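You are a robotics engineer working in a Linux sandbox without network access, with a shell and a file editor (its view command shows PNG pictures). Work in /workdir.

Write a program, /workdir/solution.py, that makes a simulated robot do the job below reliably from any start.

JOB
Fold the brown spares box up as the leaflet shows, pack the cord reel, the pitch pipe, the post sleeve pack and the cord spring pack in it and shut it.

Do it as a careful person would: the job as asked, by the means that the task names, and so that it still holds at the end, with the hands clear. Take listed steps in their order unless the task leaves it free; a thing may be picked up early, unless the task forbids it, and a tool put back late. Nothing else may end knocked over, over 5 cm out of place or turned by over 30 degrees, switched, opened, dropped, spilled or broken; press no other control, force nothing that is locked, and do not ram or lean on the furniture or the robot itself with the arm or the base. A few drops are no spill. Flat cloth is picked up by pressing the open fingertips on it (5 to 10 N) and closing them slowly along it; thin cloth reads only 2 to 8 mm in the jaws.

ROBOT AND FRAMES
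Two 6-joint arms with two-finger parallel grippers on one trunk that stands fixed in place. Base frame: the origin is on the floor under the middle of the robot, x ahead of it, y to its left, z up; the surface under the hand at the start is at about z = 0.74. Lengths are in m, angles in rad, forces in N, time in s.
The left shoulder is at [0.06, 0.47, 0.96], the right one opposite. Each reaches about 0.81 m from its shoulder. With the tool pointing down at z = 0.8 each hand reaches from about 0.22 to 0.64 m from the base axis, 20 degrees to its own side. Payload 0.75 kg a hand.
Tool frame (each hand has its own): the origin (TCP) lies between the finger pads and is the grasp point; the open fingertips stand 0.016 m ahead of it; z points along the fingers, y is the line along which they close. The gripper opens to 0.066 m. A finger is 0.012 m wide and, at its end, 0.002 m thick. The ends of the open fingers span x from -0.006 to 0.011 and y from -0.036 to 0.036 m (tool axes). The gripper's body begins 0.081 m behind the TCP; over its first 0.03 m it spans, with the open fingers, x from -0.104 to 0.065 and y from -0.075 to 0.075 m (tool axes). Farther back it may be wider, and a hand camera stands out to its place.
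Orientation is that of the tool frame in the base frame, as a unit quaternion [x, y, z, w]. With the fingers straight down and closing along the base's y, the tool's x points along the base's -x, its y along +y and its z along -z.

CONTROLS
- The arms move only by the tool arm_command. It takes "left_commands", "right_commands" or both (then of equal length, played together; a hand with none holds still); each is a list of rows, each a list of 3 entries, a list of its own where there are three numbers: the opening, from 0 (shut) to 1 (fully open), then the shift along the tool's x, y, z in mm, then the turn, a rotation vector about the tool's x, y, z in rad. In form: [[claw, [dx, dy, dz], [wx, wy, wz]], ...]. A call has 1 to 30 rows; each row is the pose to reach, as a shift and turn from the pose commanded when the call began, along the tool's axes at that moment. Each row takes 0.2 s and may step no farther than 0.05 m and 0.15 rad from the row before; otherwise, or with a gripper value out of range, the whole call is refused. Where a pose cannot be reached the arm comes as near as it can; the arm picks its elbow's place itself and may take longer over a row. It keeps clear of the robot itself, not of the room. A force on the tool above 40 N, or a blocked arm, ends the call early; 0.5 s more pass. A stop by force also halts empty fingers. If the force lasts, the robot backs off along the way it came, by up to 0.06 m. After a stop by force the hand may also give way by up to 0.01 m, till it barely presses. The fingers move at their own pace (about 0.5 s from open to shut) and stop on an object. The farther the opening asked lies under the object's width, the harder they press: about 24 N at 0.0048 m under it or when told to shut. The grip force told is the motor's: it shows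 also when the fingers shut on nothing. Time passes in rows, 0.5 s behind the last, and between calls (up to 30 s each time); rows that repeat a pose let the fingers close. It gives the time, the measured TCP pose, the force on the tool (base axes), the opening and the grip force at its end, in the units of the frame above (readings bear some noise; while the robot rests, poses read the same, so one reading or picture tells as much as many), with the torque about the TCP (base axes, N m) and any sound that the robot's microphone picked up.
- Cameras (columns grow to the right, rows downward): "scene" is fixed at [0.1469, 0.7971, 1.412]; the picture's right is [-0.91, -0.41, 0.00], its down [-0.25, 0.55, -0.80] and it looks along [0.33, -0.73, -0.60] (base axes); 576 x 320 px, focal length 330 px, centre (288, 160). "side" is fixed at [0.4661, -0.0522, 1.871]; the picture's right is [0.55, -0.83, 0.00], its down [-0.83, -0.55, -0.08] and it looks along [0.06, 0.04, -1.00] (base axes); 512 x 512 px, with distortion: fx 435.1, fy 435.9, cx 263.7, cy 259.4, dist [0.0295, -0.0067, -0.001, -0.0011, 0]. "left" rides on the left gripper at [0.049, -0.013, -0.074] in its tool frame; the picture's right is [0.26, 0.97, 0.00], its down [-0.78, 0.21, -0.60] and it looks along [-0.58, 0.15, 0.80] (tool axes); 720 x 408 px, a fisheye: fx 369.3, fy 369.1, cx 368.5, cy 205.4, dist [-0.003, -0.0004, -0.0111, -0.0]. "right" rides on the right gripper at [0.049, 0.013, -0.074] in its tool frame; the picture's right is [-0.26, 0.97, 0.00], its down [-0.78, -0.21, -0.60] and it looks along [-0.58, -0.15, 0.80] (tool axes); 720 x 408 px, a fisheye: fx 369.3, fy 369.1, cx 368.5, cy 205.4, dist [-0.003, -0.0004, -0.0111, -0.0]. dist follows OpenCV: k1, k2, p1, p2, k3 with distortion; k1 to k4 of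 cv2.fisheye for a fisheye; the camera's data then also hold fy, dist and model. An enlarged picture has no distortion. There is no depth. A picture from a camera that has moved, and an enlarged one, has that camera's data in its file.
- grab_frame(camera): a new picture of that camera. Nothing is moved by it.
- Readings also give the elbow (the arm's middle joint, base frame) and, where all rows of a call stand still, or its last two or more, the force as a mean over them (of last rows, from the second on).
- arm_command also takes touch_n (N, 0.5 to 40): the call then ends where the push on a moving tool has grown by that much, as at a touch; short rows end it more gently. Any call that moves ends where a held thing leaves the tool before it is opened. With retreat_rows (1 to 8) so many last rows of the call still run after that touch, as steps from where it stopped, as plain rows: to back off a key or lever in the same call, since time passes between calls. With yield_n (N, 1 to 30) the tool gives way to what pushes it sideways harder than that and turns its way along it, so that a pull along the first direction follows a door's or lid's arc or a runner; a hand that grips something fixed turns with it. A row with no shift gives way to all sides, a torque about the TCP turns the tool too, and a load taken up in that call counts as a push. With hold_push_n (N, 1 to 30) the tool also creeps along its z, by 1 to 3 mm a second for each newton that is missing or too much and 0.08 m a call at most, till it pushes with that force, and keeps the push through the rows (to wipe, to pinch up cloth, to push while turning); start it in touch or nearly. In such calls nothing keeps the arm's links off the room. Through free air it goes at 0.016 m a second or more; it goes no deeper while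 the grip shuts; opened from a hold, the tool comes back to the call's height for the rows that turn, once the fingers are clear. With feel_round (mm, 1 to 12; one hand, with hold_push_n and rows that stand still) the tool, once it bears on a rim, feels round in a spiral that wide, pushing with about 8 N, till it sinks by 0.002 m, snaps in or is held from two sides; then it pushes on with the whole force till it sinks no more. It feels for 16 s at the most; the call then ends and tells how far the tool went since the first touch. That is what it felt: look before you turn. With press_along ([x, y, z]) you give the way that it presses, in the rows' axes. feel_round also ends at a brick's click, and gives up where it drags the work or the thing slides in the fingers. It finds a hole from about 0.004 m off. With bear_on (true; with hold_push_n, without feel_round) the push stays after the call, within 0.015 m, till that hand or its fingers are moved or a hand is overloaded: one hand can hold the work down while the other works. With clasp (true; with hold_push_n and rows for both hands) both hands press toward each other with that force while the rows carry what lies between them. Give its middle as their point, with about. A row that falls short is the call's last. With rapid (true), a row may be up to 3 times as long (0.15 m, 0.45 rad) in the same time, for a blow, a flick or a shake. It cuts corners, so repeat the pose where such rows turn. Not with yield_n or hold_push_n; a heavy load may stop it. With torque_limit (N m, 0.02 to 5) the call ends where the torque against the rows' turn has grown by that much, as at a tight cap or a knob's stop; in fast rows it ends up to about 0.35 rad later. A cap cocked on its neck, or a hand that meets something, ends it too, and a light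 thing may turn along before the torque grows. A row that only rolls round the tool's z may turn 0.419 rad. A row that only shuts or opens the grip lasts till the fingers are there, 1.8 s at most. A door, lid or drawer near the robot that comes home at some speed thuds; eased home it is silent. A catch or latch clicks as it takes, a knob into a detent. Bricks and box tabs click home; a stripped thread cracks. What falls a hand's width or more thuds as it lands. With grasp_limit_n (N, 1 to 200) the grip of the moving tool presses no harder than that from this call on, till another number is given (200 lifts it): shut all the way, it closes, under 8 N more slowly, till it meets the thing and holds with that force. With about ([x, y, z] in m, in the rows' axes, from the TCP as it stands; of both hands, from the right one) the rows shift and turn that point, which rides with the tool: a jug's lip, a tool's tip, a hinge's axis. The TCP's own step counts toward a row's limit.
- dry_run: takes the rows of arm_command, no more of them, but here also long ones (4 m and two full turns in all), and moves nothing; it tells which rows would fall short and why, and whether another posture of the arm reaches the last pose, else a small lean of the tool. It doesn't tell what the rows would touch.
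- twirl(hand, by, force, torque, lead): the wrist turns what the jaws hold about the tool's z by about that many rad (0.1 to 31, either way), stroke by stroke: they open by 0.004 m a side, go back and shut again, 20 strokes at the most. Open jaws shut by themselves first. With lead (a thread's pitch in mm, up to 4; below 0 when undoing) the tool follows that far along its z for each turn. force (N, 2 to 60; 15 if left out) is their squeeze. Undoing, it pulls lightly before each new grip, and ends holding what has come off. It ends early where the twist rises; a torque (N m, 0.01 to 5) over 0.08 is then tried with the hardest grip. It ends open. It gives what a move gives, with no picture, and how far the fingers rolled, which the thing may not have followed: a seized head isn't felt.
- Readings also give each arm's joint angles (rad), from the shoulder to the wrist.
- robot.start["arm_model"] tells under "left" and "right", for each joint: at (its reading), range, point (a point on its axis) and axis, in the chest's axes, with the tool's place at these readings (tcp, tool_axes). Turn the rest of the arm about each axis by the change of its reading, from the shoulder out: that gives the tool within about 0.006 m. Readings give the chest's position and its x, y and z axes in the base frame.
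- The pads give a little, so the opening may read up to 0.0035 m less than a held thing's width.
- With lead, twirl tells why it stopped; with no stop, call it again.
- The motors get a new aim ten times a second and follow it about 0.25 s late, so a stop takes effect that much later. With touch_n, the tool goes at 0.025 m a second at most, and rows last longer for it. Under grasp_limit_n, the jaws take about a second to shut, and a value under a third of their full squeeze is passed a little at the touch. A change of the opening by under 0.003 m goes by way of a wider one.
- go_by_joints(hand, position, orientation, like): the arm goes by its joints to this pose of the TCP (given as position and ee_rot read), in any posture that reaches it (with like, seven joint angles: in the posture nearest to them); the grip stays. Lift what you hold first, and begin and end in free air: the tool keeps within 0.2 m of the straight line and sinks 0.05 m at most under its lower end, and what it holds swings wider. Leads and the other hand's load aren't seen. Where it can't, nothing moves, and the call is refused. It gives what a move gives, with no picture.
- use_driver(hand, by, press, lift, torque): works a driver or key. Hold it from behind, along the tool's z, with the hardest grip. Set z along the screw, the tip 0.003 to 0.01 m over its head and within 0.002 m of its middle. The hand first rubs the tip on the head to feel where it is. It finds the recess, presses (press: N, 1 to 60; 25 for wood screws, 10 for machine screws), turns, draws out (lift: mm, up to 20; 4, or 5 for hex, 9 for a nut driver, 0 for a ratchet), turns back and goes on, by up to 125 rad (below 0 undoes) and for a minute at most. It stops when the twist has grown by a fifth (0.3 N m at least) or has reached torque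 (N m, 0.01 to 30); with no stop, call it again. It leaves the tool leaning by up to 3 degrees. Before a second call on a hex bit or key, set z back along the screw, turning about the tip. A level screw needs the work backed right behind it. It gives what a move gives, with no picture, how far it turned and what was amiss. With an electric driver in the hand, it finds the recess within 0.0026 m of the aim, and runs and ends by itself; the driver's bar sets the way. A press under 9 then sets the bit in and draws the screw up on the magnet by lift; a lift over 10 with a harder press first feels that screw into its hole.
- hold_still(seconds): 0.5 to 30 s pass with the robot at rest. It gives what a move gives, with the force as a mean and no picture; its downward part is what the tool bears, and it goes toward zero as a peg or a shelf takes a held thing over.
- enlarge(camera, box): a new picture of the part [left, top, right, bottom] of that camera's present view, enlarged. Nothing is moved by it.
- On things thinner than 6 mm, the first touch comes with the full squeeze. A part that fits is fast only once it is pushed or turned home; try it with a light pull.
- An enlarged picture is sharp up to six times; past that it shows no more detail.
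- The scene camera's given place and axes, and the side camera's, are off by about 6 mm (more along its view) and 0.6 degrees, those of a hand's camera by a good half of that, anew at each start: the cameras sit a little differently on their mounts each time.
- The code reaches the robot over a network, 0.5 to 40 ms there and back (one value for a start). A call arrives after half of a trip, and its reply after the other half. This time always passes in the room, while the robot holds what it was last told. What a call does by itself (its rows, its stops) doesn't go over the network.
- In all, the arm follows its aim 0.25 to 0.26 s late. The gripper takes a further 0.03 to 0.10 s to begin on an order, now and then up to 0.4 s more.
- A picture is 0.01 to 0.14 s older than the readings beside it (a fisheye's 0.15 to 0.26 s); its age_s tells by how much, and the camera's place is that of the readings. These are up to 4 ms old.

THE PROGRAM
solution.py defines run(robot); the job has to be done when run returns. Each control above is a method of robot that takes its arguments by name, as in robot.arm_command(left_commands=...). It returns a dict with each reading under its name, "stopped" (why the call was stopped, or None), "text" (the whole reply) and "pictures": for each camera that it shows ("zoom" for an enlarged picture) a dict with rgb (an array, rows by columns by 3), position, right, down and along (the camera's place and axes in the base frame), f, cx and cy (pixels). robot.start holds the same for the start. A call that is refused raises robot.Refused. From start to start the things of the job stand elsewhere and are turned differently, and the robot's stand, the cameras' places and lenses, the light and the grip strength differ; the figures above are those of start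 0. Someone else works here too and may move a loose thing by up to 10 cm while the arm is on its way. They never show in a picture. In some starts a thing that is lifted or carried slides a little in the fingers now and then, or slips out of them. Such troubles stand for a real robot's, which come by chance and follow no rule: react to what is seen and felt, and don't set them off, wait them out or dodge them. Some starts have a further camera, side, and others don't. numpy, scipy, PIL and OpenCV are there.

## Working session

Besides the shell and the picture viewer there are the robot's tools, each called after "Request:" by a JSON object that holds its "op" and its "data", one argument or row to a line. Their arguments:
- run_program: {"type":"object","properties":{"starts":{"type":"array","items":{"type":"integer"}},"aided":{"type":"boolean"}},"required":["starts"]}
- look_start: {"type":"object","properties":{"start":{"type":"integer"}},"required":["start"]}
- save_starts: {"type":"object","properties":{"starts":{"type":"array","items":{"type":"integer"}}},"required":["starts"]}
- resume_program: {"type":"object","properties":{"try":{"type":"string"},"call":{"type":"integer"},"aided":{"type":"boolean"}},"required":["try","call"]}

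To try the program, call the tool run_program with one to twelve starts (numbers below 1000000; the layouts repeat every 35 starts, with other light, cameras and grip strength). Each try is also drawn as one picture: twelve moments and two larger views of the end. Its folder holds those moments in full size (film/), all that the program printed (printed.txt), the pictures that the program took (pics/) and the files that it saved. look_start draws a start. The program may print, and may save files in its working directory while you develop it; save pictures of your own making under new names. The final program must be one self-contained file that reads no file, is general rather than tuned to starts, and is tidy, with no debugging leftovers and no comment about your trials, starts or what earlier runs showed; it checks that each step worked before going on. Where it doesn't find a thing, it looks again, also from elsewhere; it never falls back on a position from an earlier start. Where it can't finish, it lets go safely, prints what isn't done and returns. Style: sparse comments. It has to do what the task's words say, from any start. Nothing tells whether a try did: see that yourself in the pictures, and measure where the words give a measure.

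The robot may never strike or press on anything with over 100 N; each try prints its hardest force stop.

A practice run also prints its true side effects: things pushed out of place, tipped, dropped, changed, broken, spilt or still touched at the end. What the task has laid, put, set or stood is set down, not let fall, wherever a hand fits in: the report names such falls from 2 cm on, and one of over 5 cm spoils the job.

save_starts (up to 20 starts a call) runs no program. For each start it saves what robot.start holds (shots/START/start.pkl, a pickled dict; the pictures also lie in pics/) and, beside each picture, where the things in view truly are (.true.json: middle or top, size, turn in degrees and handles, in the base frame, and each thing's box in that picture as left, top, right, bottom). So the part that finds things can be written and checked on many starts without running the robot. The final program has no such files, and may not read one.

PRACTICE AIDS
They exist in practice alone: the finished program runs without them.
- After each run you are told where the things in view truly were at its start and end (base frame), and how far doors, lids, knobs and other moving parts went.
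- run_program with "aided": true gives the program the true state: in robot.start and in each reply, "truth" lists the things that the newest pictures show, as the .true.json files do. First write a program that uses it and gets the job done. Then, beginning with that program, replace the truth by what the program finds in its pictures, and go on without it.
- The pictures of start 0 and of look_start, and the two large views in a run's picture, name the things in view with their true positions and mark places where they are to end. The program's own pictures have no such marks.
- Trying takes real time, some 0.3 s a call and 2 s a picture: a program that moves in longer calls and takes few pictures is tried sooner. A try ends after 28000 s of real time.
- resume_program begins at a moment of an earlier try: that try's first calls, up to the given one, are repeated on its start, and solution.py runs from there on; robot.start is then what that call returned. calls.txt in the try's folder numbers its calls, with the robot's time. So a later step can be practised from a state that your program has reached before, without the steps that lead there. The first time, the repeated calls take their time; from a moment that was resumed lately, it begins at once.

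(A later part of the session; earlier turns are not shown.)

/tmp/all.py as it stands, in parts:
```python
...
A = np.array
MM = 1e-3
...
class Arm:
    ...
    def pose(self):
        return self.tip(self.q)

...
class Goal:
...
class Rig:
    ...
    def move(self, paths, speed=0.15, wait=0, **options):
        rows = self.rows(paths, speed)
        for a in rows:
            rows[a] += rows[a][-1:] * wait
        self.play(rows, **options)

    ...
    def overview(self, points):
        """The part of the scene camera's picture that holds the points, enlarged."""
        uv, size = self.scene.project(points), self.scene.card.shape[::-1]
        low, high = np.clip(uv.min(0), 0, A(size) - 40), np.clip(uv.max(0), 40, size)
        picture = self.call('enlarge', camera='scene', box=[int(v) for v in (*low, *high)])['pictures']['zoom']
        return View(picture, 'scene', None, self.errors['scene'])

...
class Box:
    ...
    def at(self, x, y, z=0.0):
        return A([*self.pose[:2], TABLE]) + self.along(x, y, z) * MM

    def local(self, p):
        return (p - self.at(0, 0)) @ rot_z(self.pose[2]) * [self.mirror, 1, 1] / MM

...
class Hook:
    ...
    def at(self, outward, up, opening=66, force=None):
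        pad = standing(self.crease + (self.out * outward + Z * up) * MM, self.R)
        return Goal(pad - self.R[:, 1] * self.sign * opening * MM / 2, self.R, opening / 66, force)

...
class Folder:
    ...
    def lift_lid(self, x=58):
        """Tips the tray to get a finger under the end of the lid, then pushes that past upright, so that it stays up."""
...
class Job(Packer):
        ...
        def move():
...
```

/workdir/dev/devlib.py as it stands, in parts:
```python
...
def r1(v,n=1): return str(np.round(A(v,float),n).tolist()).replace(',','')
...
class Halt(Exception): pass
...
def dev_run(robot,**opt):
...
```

View /workdir/v/a.png

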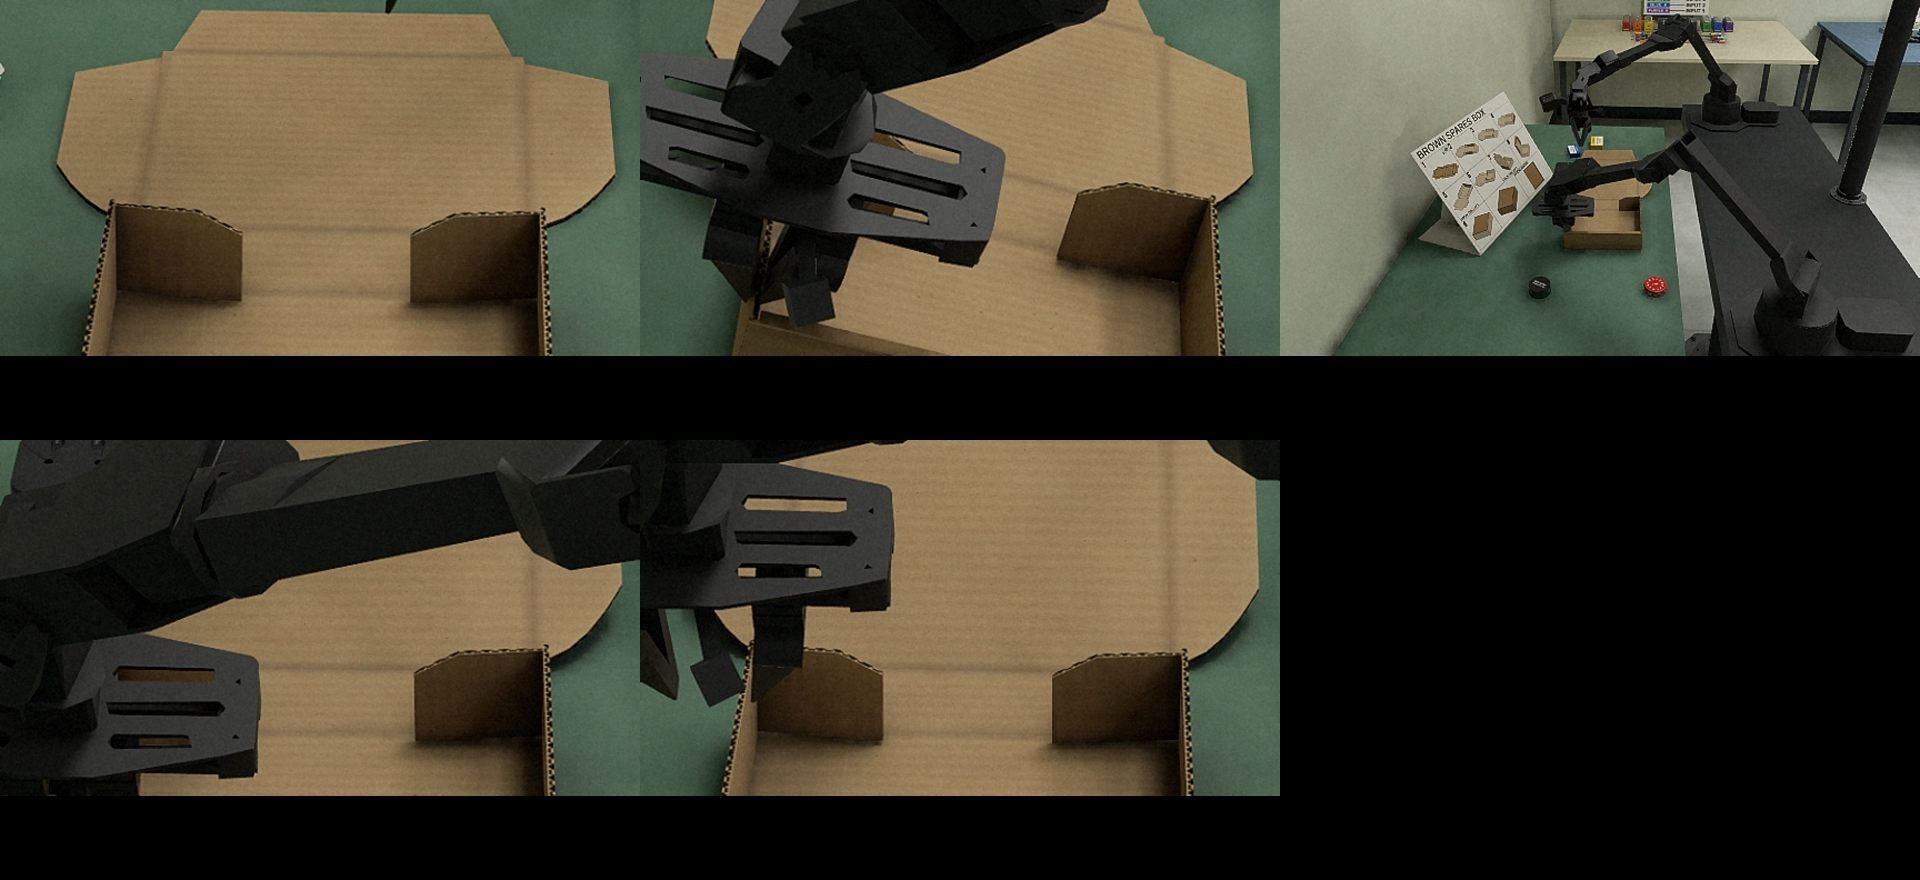

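View /workdir/runs/079_start1/film.png

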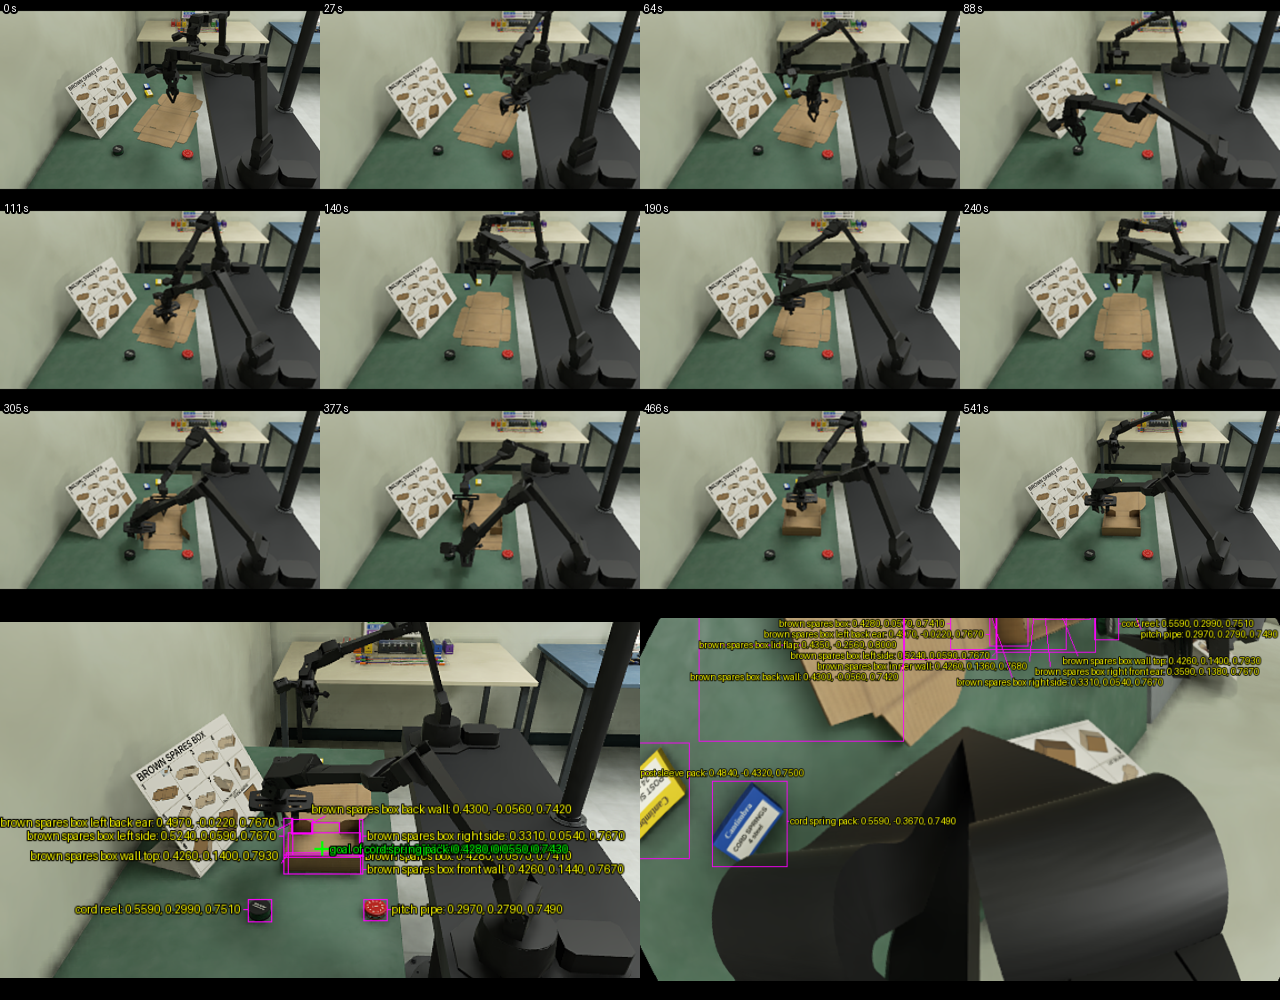

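```bash
cd /workdir; ls runs/079_start1 runs/079_start1/film; tail -32 runs/079_start1/calls.txt | cut -c1-200
```

```text
runs/079_start1:
calls.txt
film
film.png
log.txt
near_0338.pk
pics
printed.txt
settle.txt
solution.py

runs/079_start1/film:
00_0s.png
01_27s.png
02_64s.png
03_88s.png
04_111s.png
05_140s.png
06_190s.png
07_240s.png
08_305s.png
09_377s.png
10_466s.png
11_541s.png
328 496.3 s arm_command
329 500.7 s arm_command
330 500.7 s grab_frame
331 500.8 s grab_frame
332 500.9 s enlarge
333 501.4 s enlarge
334 503.5 s arm_command
335 504.6 s arm_command
336 505.6 s arm_command
337 506.6 s arm_command
338 506.6 s grab_frame
339 508.5 s arm_command
340 508.5 s grab_frame
341 509.3 s arm_command
342 513.5 s arm_command
343 515.3 s arm_command
344 517.2 s arm_command
345 517.3 s enlarge
346 517.4 s enlarge
347 518.9 s arm_command
348 521.1 s arm_command
349 524.9 s arm_command
350 528.6 s arm_command
351 532.4 s arm_command
352 532.4 s grab_frame
353 532.5 s enlarge
354 535.6 s arm_command
355 537.0 s arm_command
356 537.7 s arm_command
357 539.3 s arm_command
358 540.8 s arm_command
359 540.9 s enlarge
```

```bash
cd /workdir; cat > dev/probe.py <<'EOF'
from devlib import *
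def stepwise(job,arm,names=('back wall','lid','lid flap'),region=None):
    rig=job.rig; move=rig.move
    def look(tag):
        b=job.box
        rig.overview(A([b.at(x,y,z) for x in(-150,150) for y in(-20,360) for z in(0,260)]))
        T=rig.robot.truth; F=rig.robot.fresh
        print('   ',rig.robot.n,tag,r1(b.local(arm.pose[0]),0),'F',r1(b.local(b.at(0,0)+arm.felt*MM),0),' '.join(f"{k}={T[k]['now']}@{r1(b.local(A(T[k]['pivot'])),0)}" for k in names if k in F))
    def mv(paths,**k):
        if arm not in paths: return move(paths,**k)
        n=max(map(len,paths.values())); wait=k.pop('wait',0)
        for i in range(n):
            move({a:p[i:i+1] or [Goal()] for a,p in paths.items()},**k); look(i)
        if wait: move({a:[Goal()] for a in paths},wait=wait,**k); look('w')
    rig.move=mv
EOF
cat > dev/mont.py <<'EOF'
import sys,cv2,numpy as np,os
fs=sys.argv[1:]; C=int(os.environ.get('C',4)); W=1900//C; H=int(os.environ.get('H',W*0.8)); ims=[]
for f in fs:
    im=cv2.imread(f); k=min(W/im.shape[1],H/im.shape[0]); im=cv2.resize(im,None,fx=k,fy=k,interpolation=cv2.INTER_AREA if k<1 else cv2.INTER_CUBIC); o=np.zeros((H,W,3),np.uint8); o[:im.shape[0],:im.shape[1]]=im[:H,:W]
    cv2.putText(o,os.path.basename(f)[:-4],(5,18),0,0.6,(255,255,255),1); ims.append(o)
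while len(ims)%C: ims.append(ims[0]*0)
cv2.imwrite('/workdir/v/a.png',np.vstack([np.hstack(ims[i:i+C]) for i in range(0,len(ims),C)]))
EOF
cat > solution.py <<'EOF'
import sys; sys.path.insert(0,'/workdir/dev')
from probe import *
def first(job):
    stepwise(job,job.back); job.lift_lid(); raise Halt()
def run(robot): dev_run(robot,trust=False,pics=False,notes=False,first=first)
EOF
```

```text
(no output)
```

Request:
{"op": "resume_program", "data": {
  "try": "078_start1",
  "call": 332,
  "aided": true
}}

```text
start 1: the program ran to its end; ended at 549 s after 47 calls; force stops 0; side effects: none; picture: runs/080_start1/film.png
truly, at the start (base frame, m): brown spares box middle [0.4, 0.019, 0.741], turned 162.0 degrees; cord reel middle [0.619, 0.273, 0.751], turned 154.0 degrees; brown spares box inside top [0.4, 0.018, 0.743], turned 162.0 degrees; pitch pipe middle [0.297, 0.279, 0.749], turned -164.0 degrees; post sleeve pack middle [0.536, -0.27, 0.75], turned -69.0 degrees; cord spring pack middle [0.559, -0.367, 0.749], turned 108.0 degrees; brown spares box right front ear middle [0.318, 0.163, 0.741], turned to -0.0 degrees (shut 90.0, open 0.0); brown spares box wall top middle [0.443, 0.154, 0.741], turned to -0.0 degrees (shut 90.0, open 0.0); brown spares box inner wall middle [0.451, 0.181, 0.741], turned to -0.0 degrees (shut 90.0, open 0.0); brown spares box front wall middle [0.434, 0.126, 0.741], turned to -0.0 degrees (shut 90.0, open 0.0); brown spares box right side middle [0.284, 0.056, 0.741], turned to 0.0 degrees (shut 90.0, open 0.0); brown spares box right back ear middle [0.25, -0.051, 0.741], turned to 0.0 degrees (shut 90.0, open 0.0); brown spares box left front ear middle [0.55, 0.09, 0.741], turned to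 -0.0 degrees (shut 90.0, open 0.0); brown spares box right lid wing middle [0.227, -0.159, 0.741], turned to 0.0 degrees (shut 90.0, open 0.0); brown spares box back wall middle [0.366, -0.088, 0.741], turned to -0.0 degrees (shut 90.0, open 0.0); brown spares box lid middle [0.334, -0.19, 0.741], turned to 0.0 degrees (shut 90.0, open 0.0)
truly, at the end (base frame, m): brown spares box middle [0.427, 0.056, 0.741], turned -179.0 degrees; cord reel middle [0.559, 0.299, 0.751], turned 155.0 degrees; brown spares box inside top [0.427, 0.054, 0.743], turned -179.0 degrees; pitch pipe middle [0.297, 0.279, 0.749], turned -164.0 degrees; post sleeve pack middle [0.484, -0.432, 0.75], turned -87.0 degrees; cord spring pack middle [0.559, -0.367, 0.749], turned 108.0 degrees; brown spares box left side middle [0.524, 0.058, 0.767], turned to 89.4 degrees (shut 90.0, open 0.0); brown spares box left front ear middle [0.493, 0.141, 0.767], turned to 89.6 degrees (shut 90.0, open 0.0); brown spares box wall top middle [0.426, 0.14, 0.793], turned to 88.1 degrees (shut 90.0, open 0.0); brown spares box inner wall middle [0.426, 0.136, 0.768], turned to 91.1 degrees (shut 90.0, open 0.0); brown spares box front wall middle [0.425, 0.143, 0.767], turned to 89.4 degrees (shut 90.0, open 0.0); brown spares box lid flap middle [0.433, -0.239, 0.842], turned to 1.4 degrees (shut 90.0, open 0.0); brown spares box left back ear middle [0.497, -0.023, 0.767], turned to 94.7 degrees (shut 90.0, open 0.0); brown spares box right front ear middle [0.359, 0.138, 0.767], turned to 89.6 degrees (shut 90.0, open 0.0); brown spares box back wall middle [0.43, -0.056, 0.745], turned to 6.8 degrees (shut 90.0, open 0.0); brown spares box right side middle [0.331, 0.054, 0.767], turned to 90.6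 degrees (shut 90.0, open 0.0)
truly, parts that move: brown spares box right front ear turns from 90 (shut) to 0 (open) degrees: -0 at the start, -0 to 89.6 on the way, 89.6 at the end; brown spares box wall top turns from 90 (shut) to 0 (open) degrees: -0 at the start, -0 to 88.1 on the way, 88.1 at the end; brown spares box inner wall turns from 90 (shut) to 0 (open) degrees: -0 at the start, -0 to 91.1 on the way, 91.1 at the end; brown spares box front wall turns from 90 (shut) to 0 (open) degrees: -0 at the start, -0 to 89.4 on the way, 89.4 at the end; brown spares box right side turns from 90 (shut) to 0 (open) degrees: 0 at the start, 0 to 90.7 on the way, 90.6 at the end; brown spares box right back ear turns from 90 (shut) to 0 (open) degrees: 0 at the start, 0 to 94 on the way, 93.9 at the end; brown spares box left front ear turns from 90 (shut) to 0 (open) degrees: -0 at the start, -0 to 89.6 on the way, 89.6 at the end; brown spares box right lid wing turns from 90 (shut) to 0 (open) degrees: 0 at the start, 0 to 0.2 on the way, 0.2 at the end
halted
```

```bash
cd /workdir; cut -c1-200 runs/080_start1/log.txt; C=5 python3 dev/mont.py $(ls runs/080_start1/pics/*zoom.png | tail -15 | head -15)
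```

```text
resumed /workdir/runs/078_start1/state_0332.pkl
    [337] near: misfit 0.002 shift [-1.9 -4.3 0.4] 23
    342 0 [56.0 360.0 23.0] F [-8.0 1.0 3.0] back wall=0.1@[3.0 87.0 2.0] lid=-0.0@[2.0 138.0 2.0] lid flap=0.2@[1.0 301.0 2.0]
    345 0 [57.0 334.0 19.0] F [-8.0 2.0 4.0] back wall=0.2@[-3.0 85.0 35.0] lid=0.0@[-4.0 136.0 35.0] lid flap=0.2@[-5.0 299.0 37.0]
    347 1 [56.0 330.0 39.0] F [9.0 1.0 -6.0] back wall=1.6@[-1.0 85.0 34.0] lid=1.7@[-2.0 136.0 36.0] lid flap=0.2@[-3.0 299.0 46.0]
    349 0 [54.0 327.0 42.0] F [2.0 1.0 -6.0] back wall=5.5@[-1.0 85.0 15.0] lid=5.2@[-2.0 135.0 20.0] lid flap=0.3@[-5.0 296.0 51.0]
    351 1 [59.0 310.0 99.0] F [-1.0 1.0 -6.0] back wall=14.5@[-3.0 84.0 5.0] lid=13.2@[-4.0 133.0 17.0] lid flap=2.4@[-2.0 278.0 93.0]
    353 0 [59.0 267.0 156.0] F [-1.0 1.0 -5.0] back wall=18.8@[-2.0 84.0 3.0] lid=27.7@[-3.0 133.0 19.0] lid flap=2.7@[-2.0 245.0 138.0]
    355 1 [58.0 199.0 207.0] F [-9.0 5.0 -2.0] back wall=27.6@[-2.0 84.0 3.0] lid=41.2@[-2.0 130.0 26.0] lid flap=2.7@[-1.0 189.0 178.0]
    357 2 [59.0 128.0 227.0] F [-10.0 6.0 -0.0] back wall=33.9@[-1.0 85.0 2.0] lid=55.2@[-1.0 127.0 31.0] lid flap=2.6@[1.0 130.0 194.0]
    359 3 [59.0 44.0 223.0] F [-10.0 8.0 -0.0] back wall=20.2@[-1.0 85.0 2.0] lid=63.3@[-1.0 133.0 20.0] lid flap=3.5@[0.0 151.0 182.0]
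    362 w [59.0 42.0 224.0] F [-6.0 5.0 1.0] back wall=20.7@[-0.0 86.0 2.0] lid=63.4@[-1.0 133.0 20.0] lid flap=3.2@[1.0 150.0 182.0]
    364 0 [58.0 125.0 226.0] F [11.0 -6.0 -1.0] back wall=6.6@[-0.0 86.0 2.0] lid=24.0@[-1.0 136.0 8.0]
    366 1 [59.0 195.0 204.0] F [10.0 -4.0 -2.0] back wall=6.6@[-0.0 86.0 2.0] lid=24.0@[-1.0 136.0 8.0] lid flap=1.4@[0.0 277.0 91.0]
    368 2 [58.0 265.0 156.0] F [2.0 -1.0 3.0] back wall=6.6@[-0.0 86.0 2.0] lid=24.0@[-1.0 136.0 8.0] lid flap=1.4@[0.0 277.0 91.0]
    370 3 [57.0 293.0 120.0] F [2.0 -1.0 3.0] back wall=6.6@[-0.0 86.0 2.0] lid=24.0@[-1.0 136.0 8.0] lid flap=1.4@[0.0 277.0 91.0]
    372 4 [56.0 334.0 148.0] F [1.0 -1.0 -5.0] back wall=6.6@[-0.0 86.0 2.0] lid=24.0@[-1.0 136.0 7.0] lid flap=1.4@[0.0 277.0 90.0]
    374 0 [56.0 335.0 148.0] F [3.0 -0.0 -5.0] back wall=6.6@[-0.0 86.0 2.0] lid=24.0@[-1.0 137.0 7.0] lid flap=1.4@[0.0 277.0 90.0]
    376 1 [56.0 336.0 218.0] F [-1.0 -1.0 -3.0] back wall=6.6@[-0.0 86.0 2.0] lid flap=1.4@[0.0 277.0 90.0]
halted t=550 real=99
```

View /workdir/v/a.png

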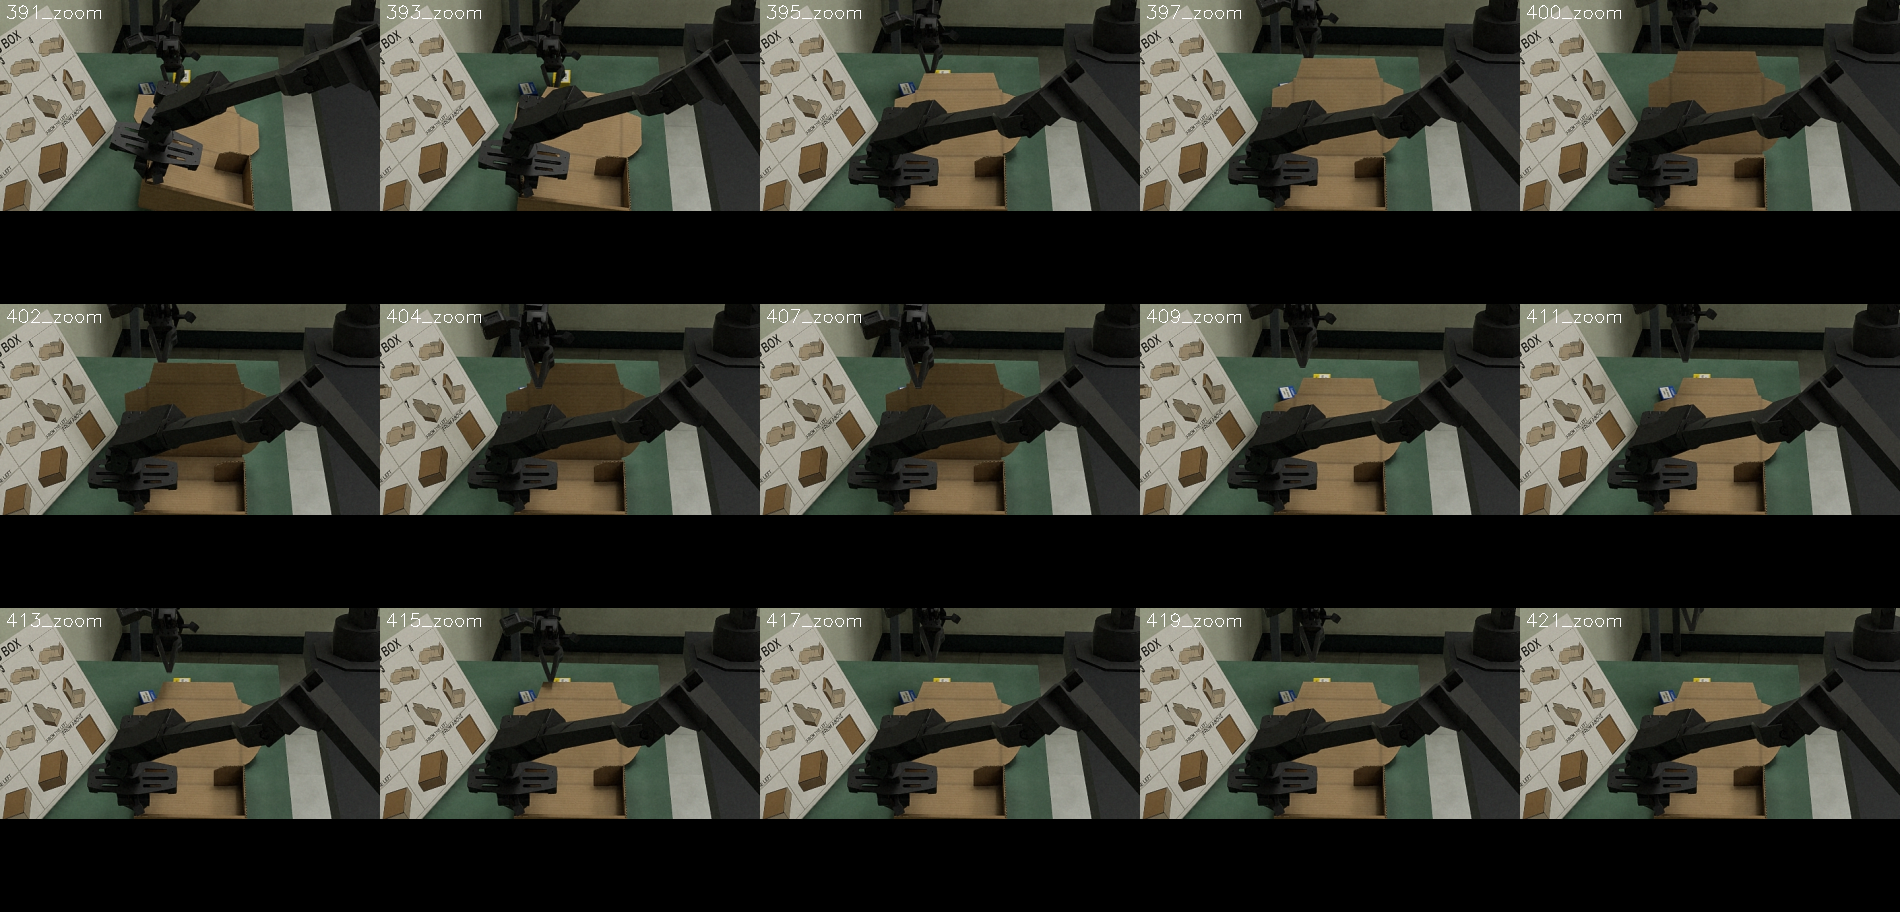

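```bash
cd /workdir
cat dev/fakerun.py; grep -n "side taken" runs/078_start6/log.txt | head -3; sed -n '/lifting the lid/,/packing the cord reel/p' runs/078_start6/log.txt | cut -c1-150
```

```text
"""kinematic dry run of the whole job on saved layouts: fakerun.py starts... [-v]"""
import sys; sys.path.insert(0,'/workdir/dev')
import devlib; from devlib import *
L=pickle.load(open('/workdir/dev/layouts.pkl','rb'))
Rig.play=devlib._watched; Rig.swing=devlib._swung; OPT['notes']=False
Rig.settle=Rig.make_up=lambda *a,**k:None; Rig.look=Rig.overview=lambda *a,**k:None
Folder.approach=lambda s,g,height=0.1:s.rig.travel(g,height)
Packer.check_grip=Packer.note_item=lambda *a,**k:None
devlib.calibrate=lambda views,box,errors,reaches:(box,errors,np.zeros(999)); devlib.roughly=lambda v,b,*a:b; devlib.misfit=lambda *a:0
devlib.exactly=lambda v,b,*a:(b,np.zeros(999)); devlib.plainest=lambda v,b,e,x:b[e]; Job.note_cal=Job.note_fit=lambda *a,**k:None
devlib.past_fingers=lambda v:True; Rig.look=Rig.overview=lambda s,*a:type('V',(),dict(arm=None))
Item.find=lambda s,v:s.p is not None; Item.lies_there=lambda s,v:True
_pt=Folder.press_tabs
def pt(s): _pt(s); s.rig.clicks=2; _pt(s)
Folder.press_tabs=pt
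for s in [int(a) for a in sys.argv[1:] if a[0]!='-']:
    d=pickle.load(open(f'/workdir/shots/{s}/start.pkl','rb')); b=L[s]['brown spares box']
    job=Job(Spy(Fake(d))); job.rig.job=job
    devlib.find_box=lambda v,box:Box([*b['centre'][:2],rad(b['yaw'])])
    V=[View(d['pictures'][c],c,None,np.zeros(6)) for c in('scene','side')]
    def fa(views,shows,h=0):
        m=np.any([sample(shows(v),v.project(GRID+Z*h)) for v in V],0).astype(np.uint8)
        n,lab,st,_=cv2.connectedComponentsWithStats(cv2.morphologyEx(m,cv2.MORPH_OPEN,np.ones((5,5))))
        pts=np.argwhere(np.isin(lab,np.flatnonzero(st[:,4]>400)[1:]))[:,::-1].astype(np.int32); return cv2.fillConvexPoly(m*0,cv2.convexHull(pts),1)>0
    devlib.from_above=fa
    for i in job.items: i.p=A([*L[s][i.name]['centre'][:2],TABLE]); i.yaw=rad(L[s][i.name]['yaw'])
    print('start',s)
    _carry=Packer.__dict__.get('_c',Packer.carry); Packer._c=_carry
    def carry(self,item,plan,*a):
        arm,R,route,turn=plan(); to=route[-1]; print('     ',item.name,r1(item.p[:2],2),'->',r1(to[:2],2),'lean %.0f tilt %.0f turn %.0f'%(np.degrees(np.arccos(-R[2,2])),np.degrees(np.arcsin(R[2,1])),np.degrees(turn))); _carry(self,item,plan,*a)
    Packer.carry=carry
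    _dn=Packer.__dict__.get('_d',Packer.draw_near); Packer._d=_dn
    def dn(self,item):
        p=item.p; print('      DRAW',item.name); _dn(self,item); item.p=A([*self.by_nearness(type('I',(),dict(p=p)))[0].aim[0][:2],TABLE])
    Packer.draw_near=dn
    try:
        if '-p' in sys.argv: job.begin(); job.box=job.box.bent(front_wall=90,wall_top=90,inner_wall=90,far_side=90,near_side=90,back_wall=35,lid=27,flap=60,far_wing=90,near_wing=90).moved_to(*PACKING); job.pack()
        else: job.work()
        checkpoint(job,'END')
    except Failed as f: print('FAILED',job.todo,f); traceback.print_exc(limit=-4)
201:    [431] side taken: p [98.0 -35.0 30.0] err [1.9 1.4 1.1] F [-4.0 -4.0 2.0] w 1.7 N 34 
218:    [482] side taken: p [95.0 -36.0 27.0] err [-1.4 0.3 -1.9] F [6.0 5.0 5.0] w 1.7 N 34 
222:    [499] side taken: p [96.0 -35.0 27.0] err [-0.9 0.8 -1.3] F [-10.0 -5.0 2.0] w 1.7 N 33 
[423] t=588 real=1217 lifting the lid
    [430] near: misfit 0.003 shift [-0.1 0.8 0.5] 28
    [431] side taken: p [98.0 -35.0 30.0] err [1.9 1.4 1.1] F [-4.0 -4.0 2.0] w 1.7 N 34 
    [435] tipped: p [79.0 -38.0 79.0] err [-2.1 -1.9 -1.8] F [9.0 8.0 -3.0] w 1.7 N 34 
    [440] steep: p [60.0 41.0 224.0] err [1.5 -1.0 -0.2] F [-6.0 4.0 1.0] w 0.0 N 25 
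  [449] t=633 fit [417.2 29.6 183.8] err [-5.8 4.6 1.2] BW=29 lid=20(22) flap=1(1) n=533/589 mis=0.002
[449] t=633 real=1302 raising the back wall
    [459] near: misfit 0.006 shift [1.9 -1.4 -0.2] 25
    [460] behind: p [50.0 153.0 43.0] err [-0.2 2.2 0.0] F [8.0 -3.0 -6.0] w 0.0 N 26 
    [461] 52 32: p [50.0 121.0 60.0] err [-0.1 0.3 1.7] F [-4.0 4.0 3.0] w 0.0 N 26 
    [462] 68 37: p [49.0 105.0 65.0] err [-0.6 2.7 -0.7] F [-8.0 7.0 2.0] w 0.0 N 26 
    [463] 85 41: p [49.0 86.0 64.0] err [-0.9 3.8 -2.6] F [-8.0 7.0 3.0] w 0.0 N 26 
    [464] 90 45: p [51.0 84.0 59.0] err [0.8 8.6 -6.8] F [-8.0 13.0 5.0] w 0.0 N 26 
    [465] 90 54: p [55.0 82.0 60.0] err [5.0 14.3 -8.4] F [-9.0 15.0 5.0] w 0.0 N 26 
    [466] 90 62: p [60.0 78.0 60.0] err [9.8 20.7 -9.2] F [-8.0 19.0 6.0] w 0.0 N 26 
    [468] held: p [61.0 76.0 59.0] err [10.8 19.0 -10.2] F [-4.0 17.0 4.0] w 0.0 N 25 
  [474] t=677 fit [415.9 30.0 183.7] err [-7.1 2.0 0.4] BW=48 lid=20(23) flap=0(1) n=410/477 mis=0.003
[474] t=677 real=1380 moving the box into reach
    [481] near: misfit 0.002 shift [1.0 0.4 0.9] 4
    [482] side taken: p [95.0 -36.0 27.0] err [-1.4 0.3 -1.9] F [6.0 5.0 5.0] w 1.7 N 34 
  [491] t=696 fit [364.4 -17.5 168.7] err [-7.6 2.5 0.6]  n=333/422 mis=0.006
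[491] t=696 real=1409 folding the far wing in
    [498] near: misfit 0.002 shift [-0.0 0.0 0.0] 0
    [499] side taken: p [96.0 -35.0 27.0] err [-0.9 0.8 -1.3] F [-10.0 -5.0 2.0] w 1.7 N 33 
    [502] before: p [128.0 169.0 157.0] err [2.9 1.3 1.0] F [1.0 -1.0 2.0] w 65.7 N 0 
    [503] pinched: p [127.0 169.0 154.0] err [2.0 1.2 -1.2] F [-2.0 3.0 1.0] w 1.7 N 33 
    [506] bent: p [61.0 159.0 159.0] err [-0.1 3.1 -1.2] F [3.0 -5.0 -2.0] w 2.0 N 33 
    [509] free: p [87.0 132.0 237.0] err [-2.3 0.1 -0.6] F [1.0 -1.0 -3.0] w 32.7 N 0 
  [518] t=744 fit [366.5 -13.8 168.1] err [-6.5 3.2 0.7] BW=45 lid=20(22) flap=-12(-15) FWG=90(91) n=313/381 mis=0.002
[518] t=744 real=1496 folding the near wing in
    [521] near: misfit 0.005 shift [3.1 1.9 1.5] 3
    [522] side taken: p [95.0 -36.0 28.0] err [-1.1 0.3 -0.9] F [4.0 2.0 5.0] w 1.7 N 33 
    [526] before: p [-124.0 180.0 148.0] err [0.6 3.7 -3.1] F [0.0 -1.0 3.0] w 65.7 N 0 
    [527] pinched: p [-124.0 181.0 146.0] err [1.5 4.3 -5.0] F [1.0 1.0 1.0] w 2.0 N 33 
    [530] bent: p [-63.0 167.0 156.0] err [-1.8 1.7 0.1] F [2.0 -4.0 -1.0] w 2.0 N 33 
    [533] free: p [-88.0 145.0 233.0] err [1.4 -0.3 -1.7] F [-1.0 -0.0 -5.0] w 33.0 N 0 
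  [541] t=791 fit [364.6 -13.4 168.9] err [-6.4 2.6 0.8] BW=42 lid=20(22) flap=2(1) NW=97(91) n=394/477 mis=0.002
[541] t=791 real=1573 folding the flap in
    [548] near: misfit 0.002 shift [3.3 3.3 -0.9] 5
    [549] side taken: p [96.0 -36.0 30.0] err [-0.2 0.1 1.0] F [14.0 8.0 -0.0] w 1.7 N 33 
    [552] before: p [-41.0 211.0 192.0] err [-1.0 2.0 -0.4] F [-2.0 -0.0 3.0] w 66.0 N 0 
    [553] pinched: p [-41.0 211.0 191.0] err [-0.6 1.7 -2.2] F [-2.0 2.0 3.0] w 1.7 N 33 
    [555] bent: p [-40.0 236.0 142.0] err [0.3 -2.6 -0.2] F [-1.0 6.0 2.0] w 1.7 N 33 
    [558] free: p [-57.0 171.0 220.0] err [1.4 0.1 -1.7] F [0.0 8.0 -1.0] w 32.7 N 0 
  [566] t=828 fit [360.9 -12.0 168.4] err [-7.1 2.0 0.4] BW=38 lid=18(20) flap=67(62) NW=97(91) n=378/452 mis=0.003
[566] t=828 real=1633 moving the box into reach
    [571] near: misfit 0.002 shift [3.2 0.2 -0.4] 4
    [572] side taken: p [96.0 -36.0 29.0] err [-0.2 -0.2 0.1] F [6.0 4.0 -1.0] w 1.7 N 33 
  [581] t=850 fit [395.3 2.2 269.8] err [-4.7 4.2 0.8] NW=97(91) n=393/470 mis=0.003
[581] t=850 real=1669 packing the cord reel
```

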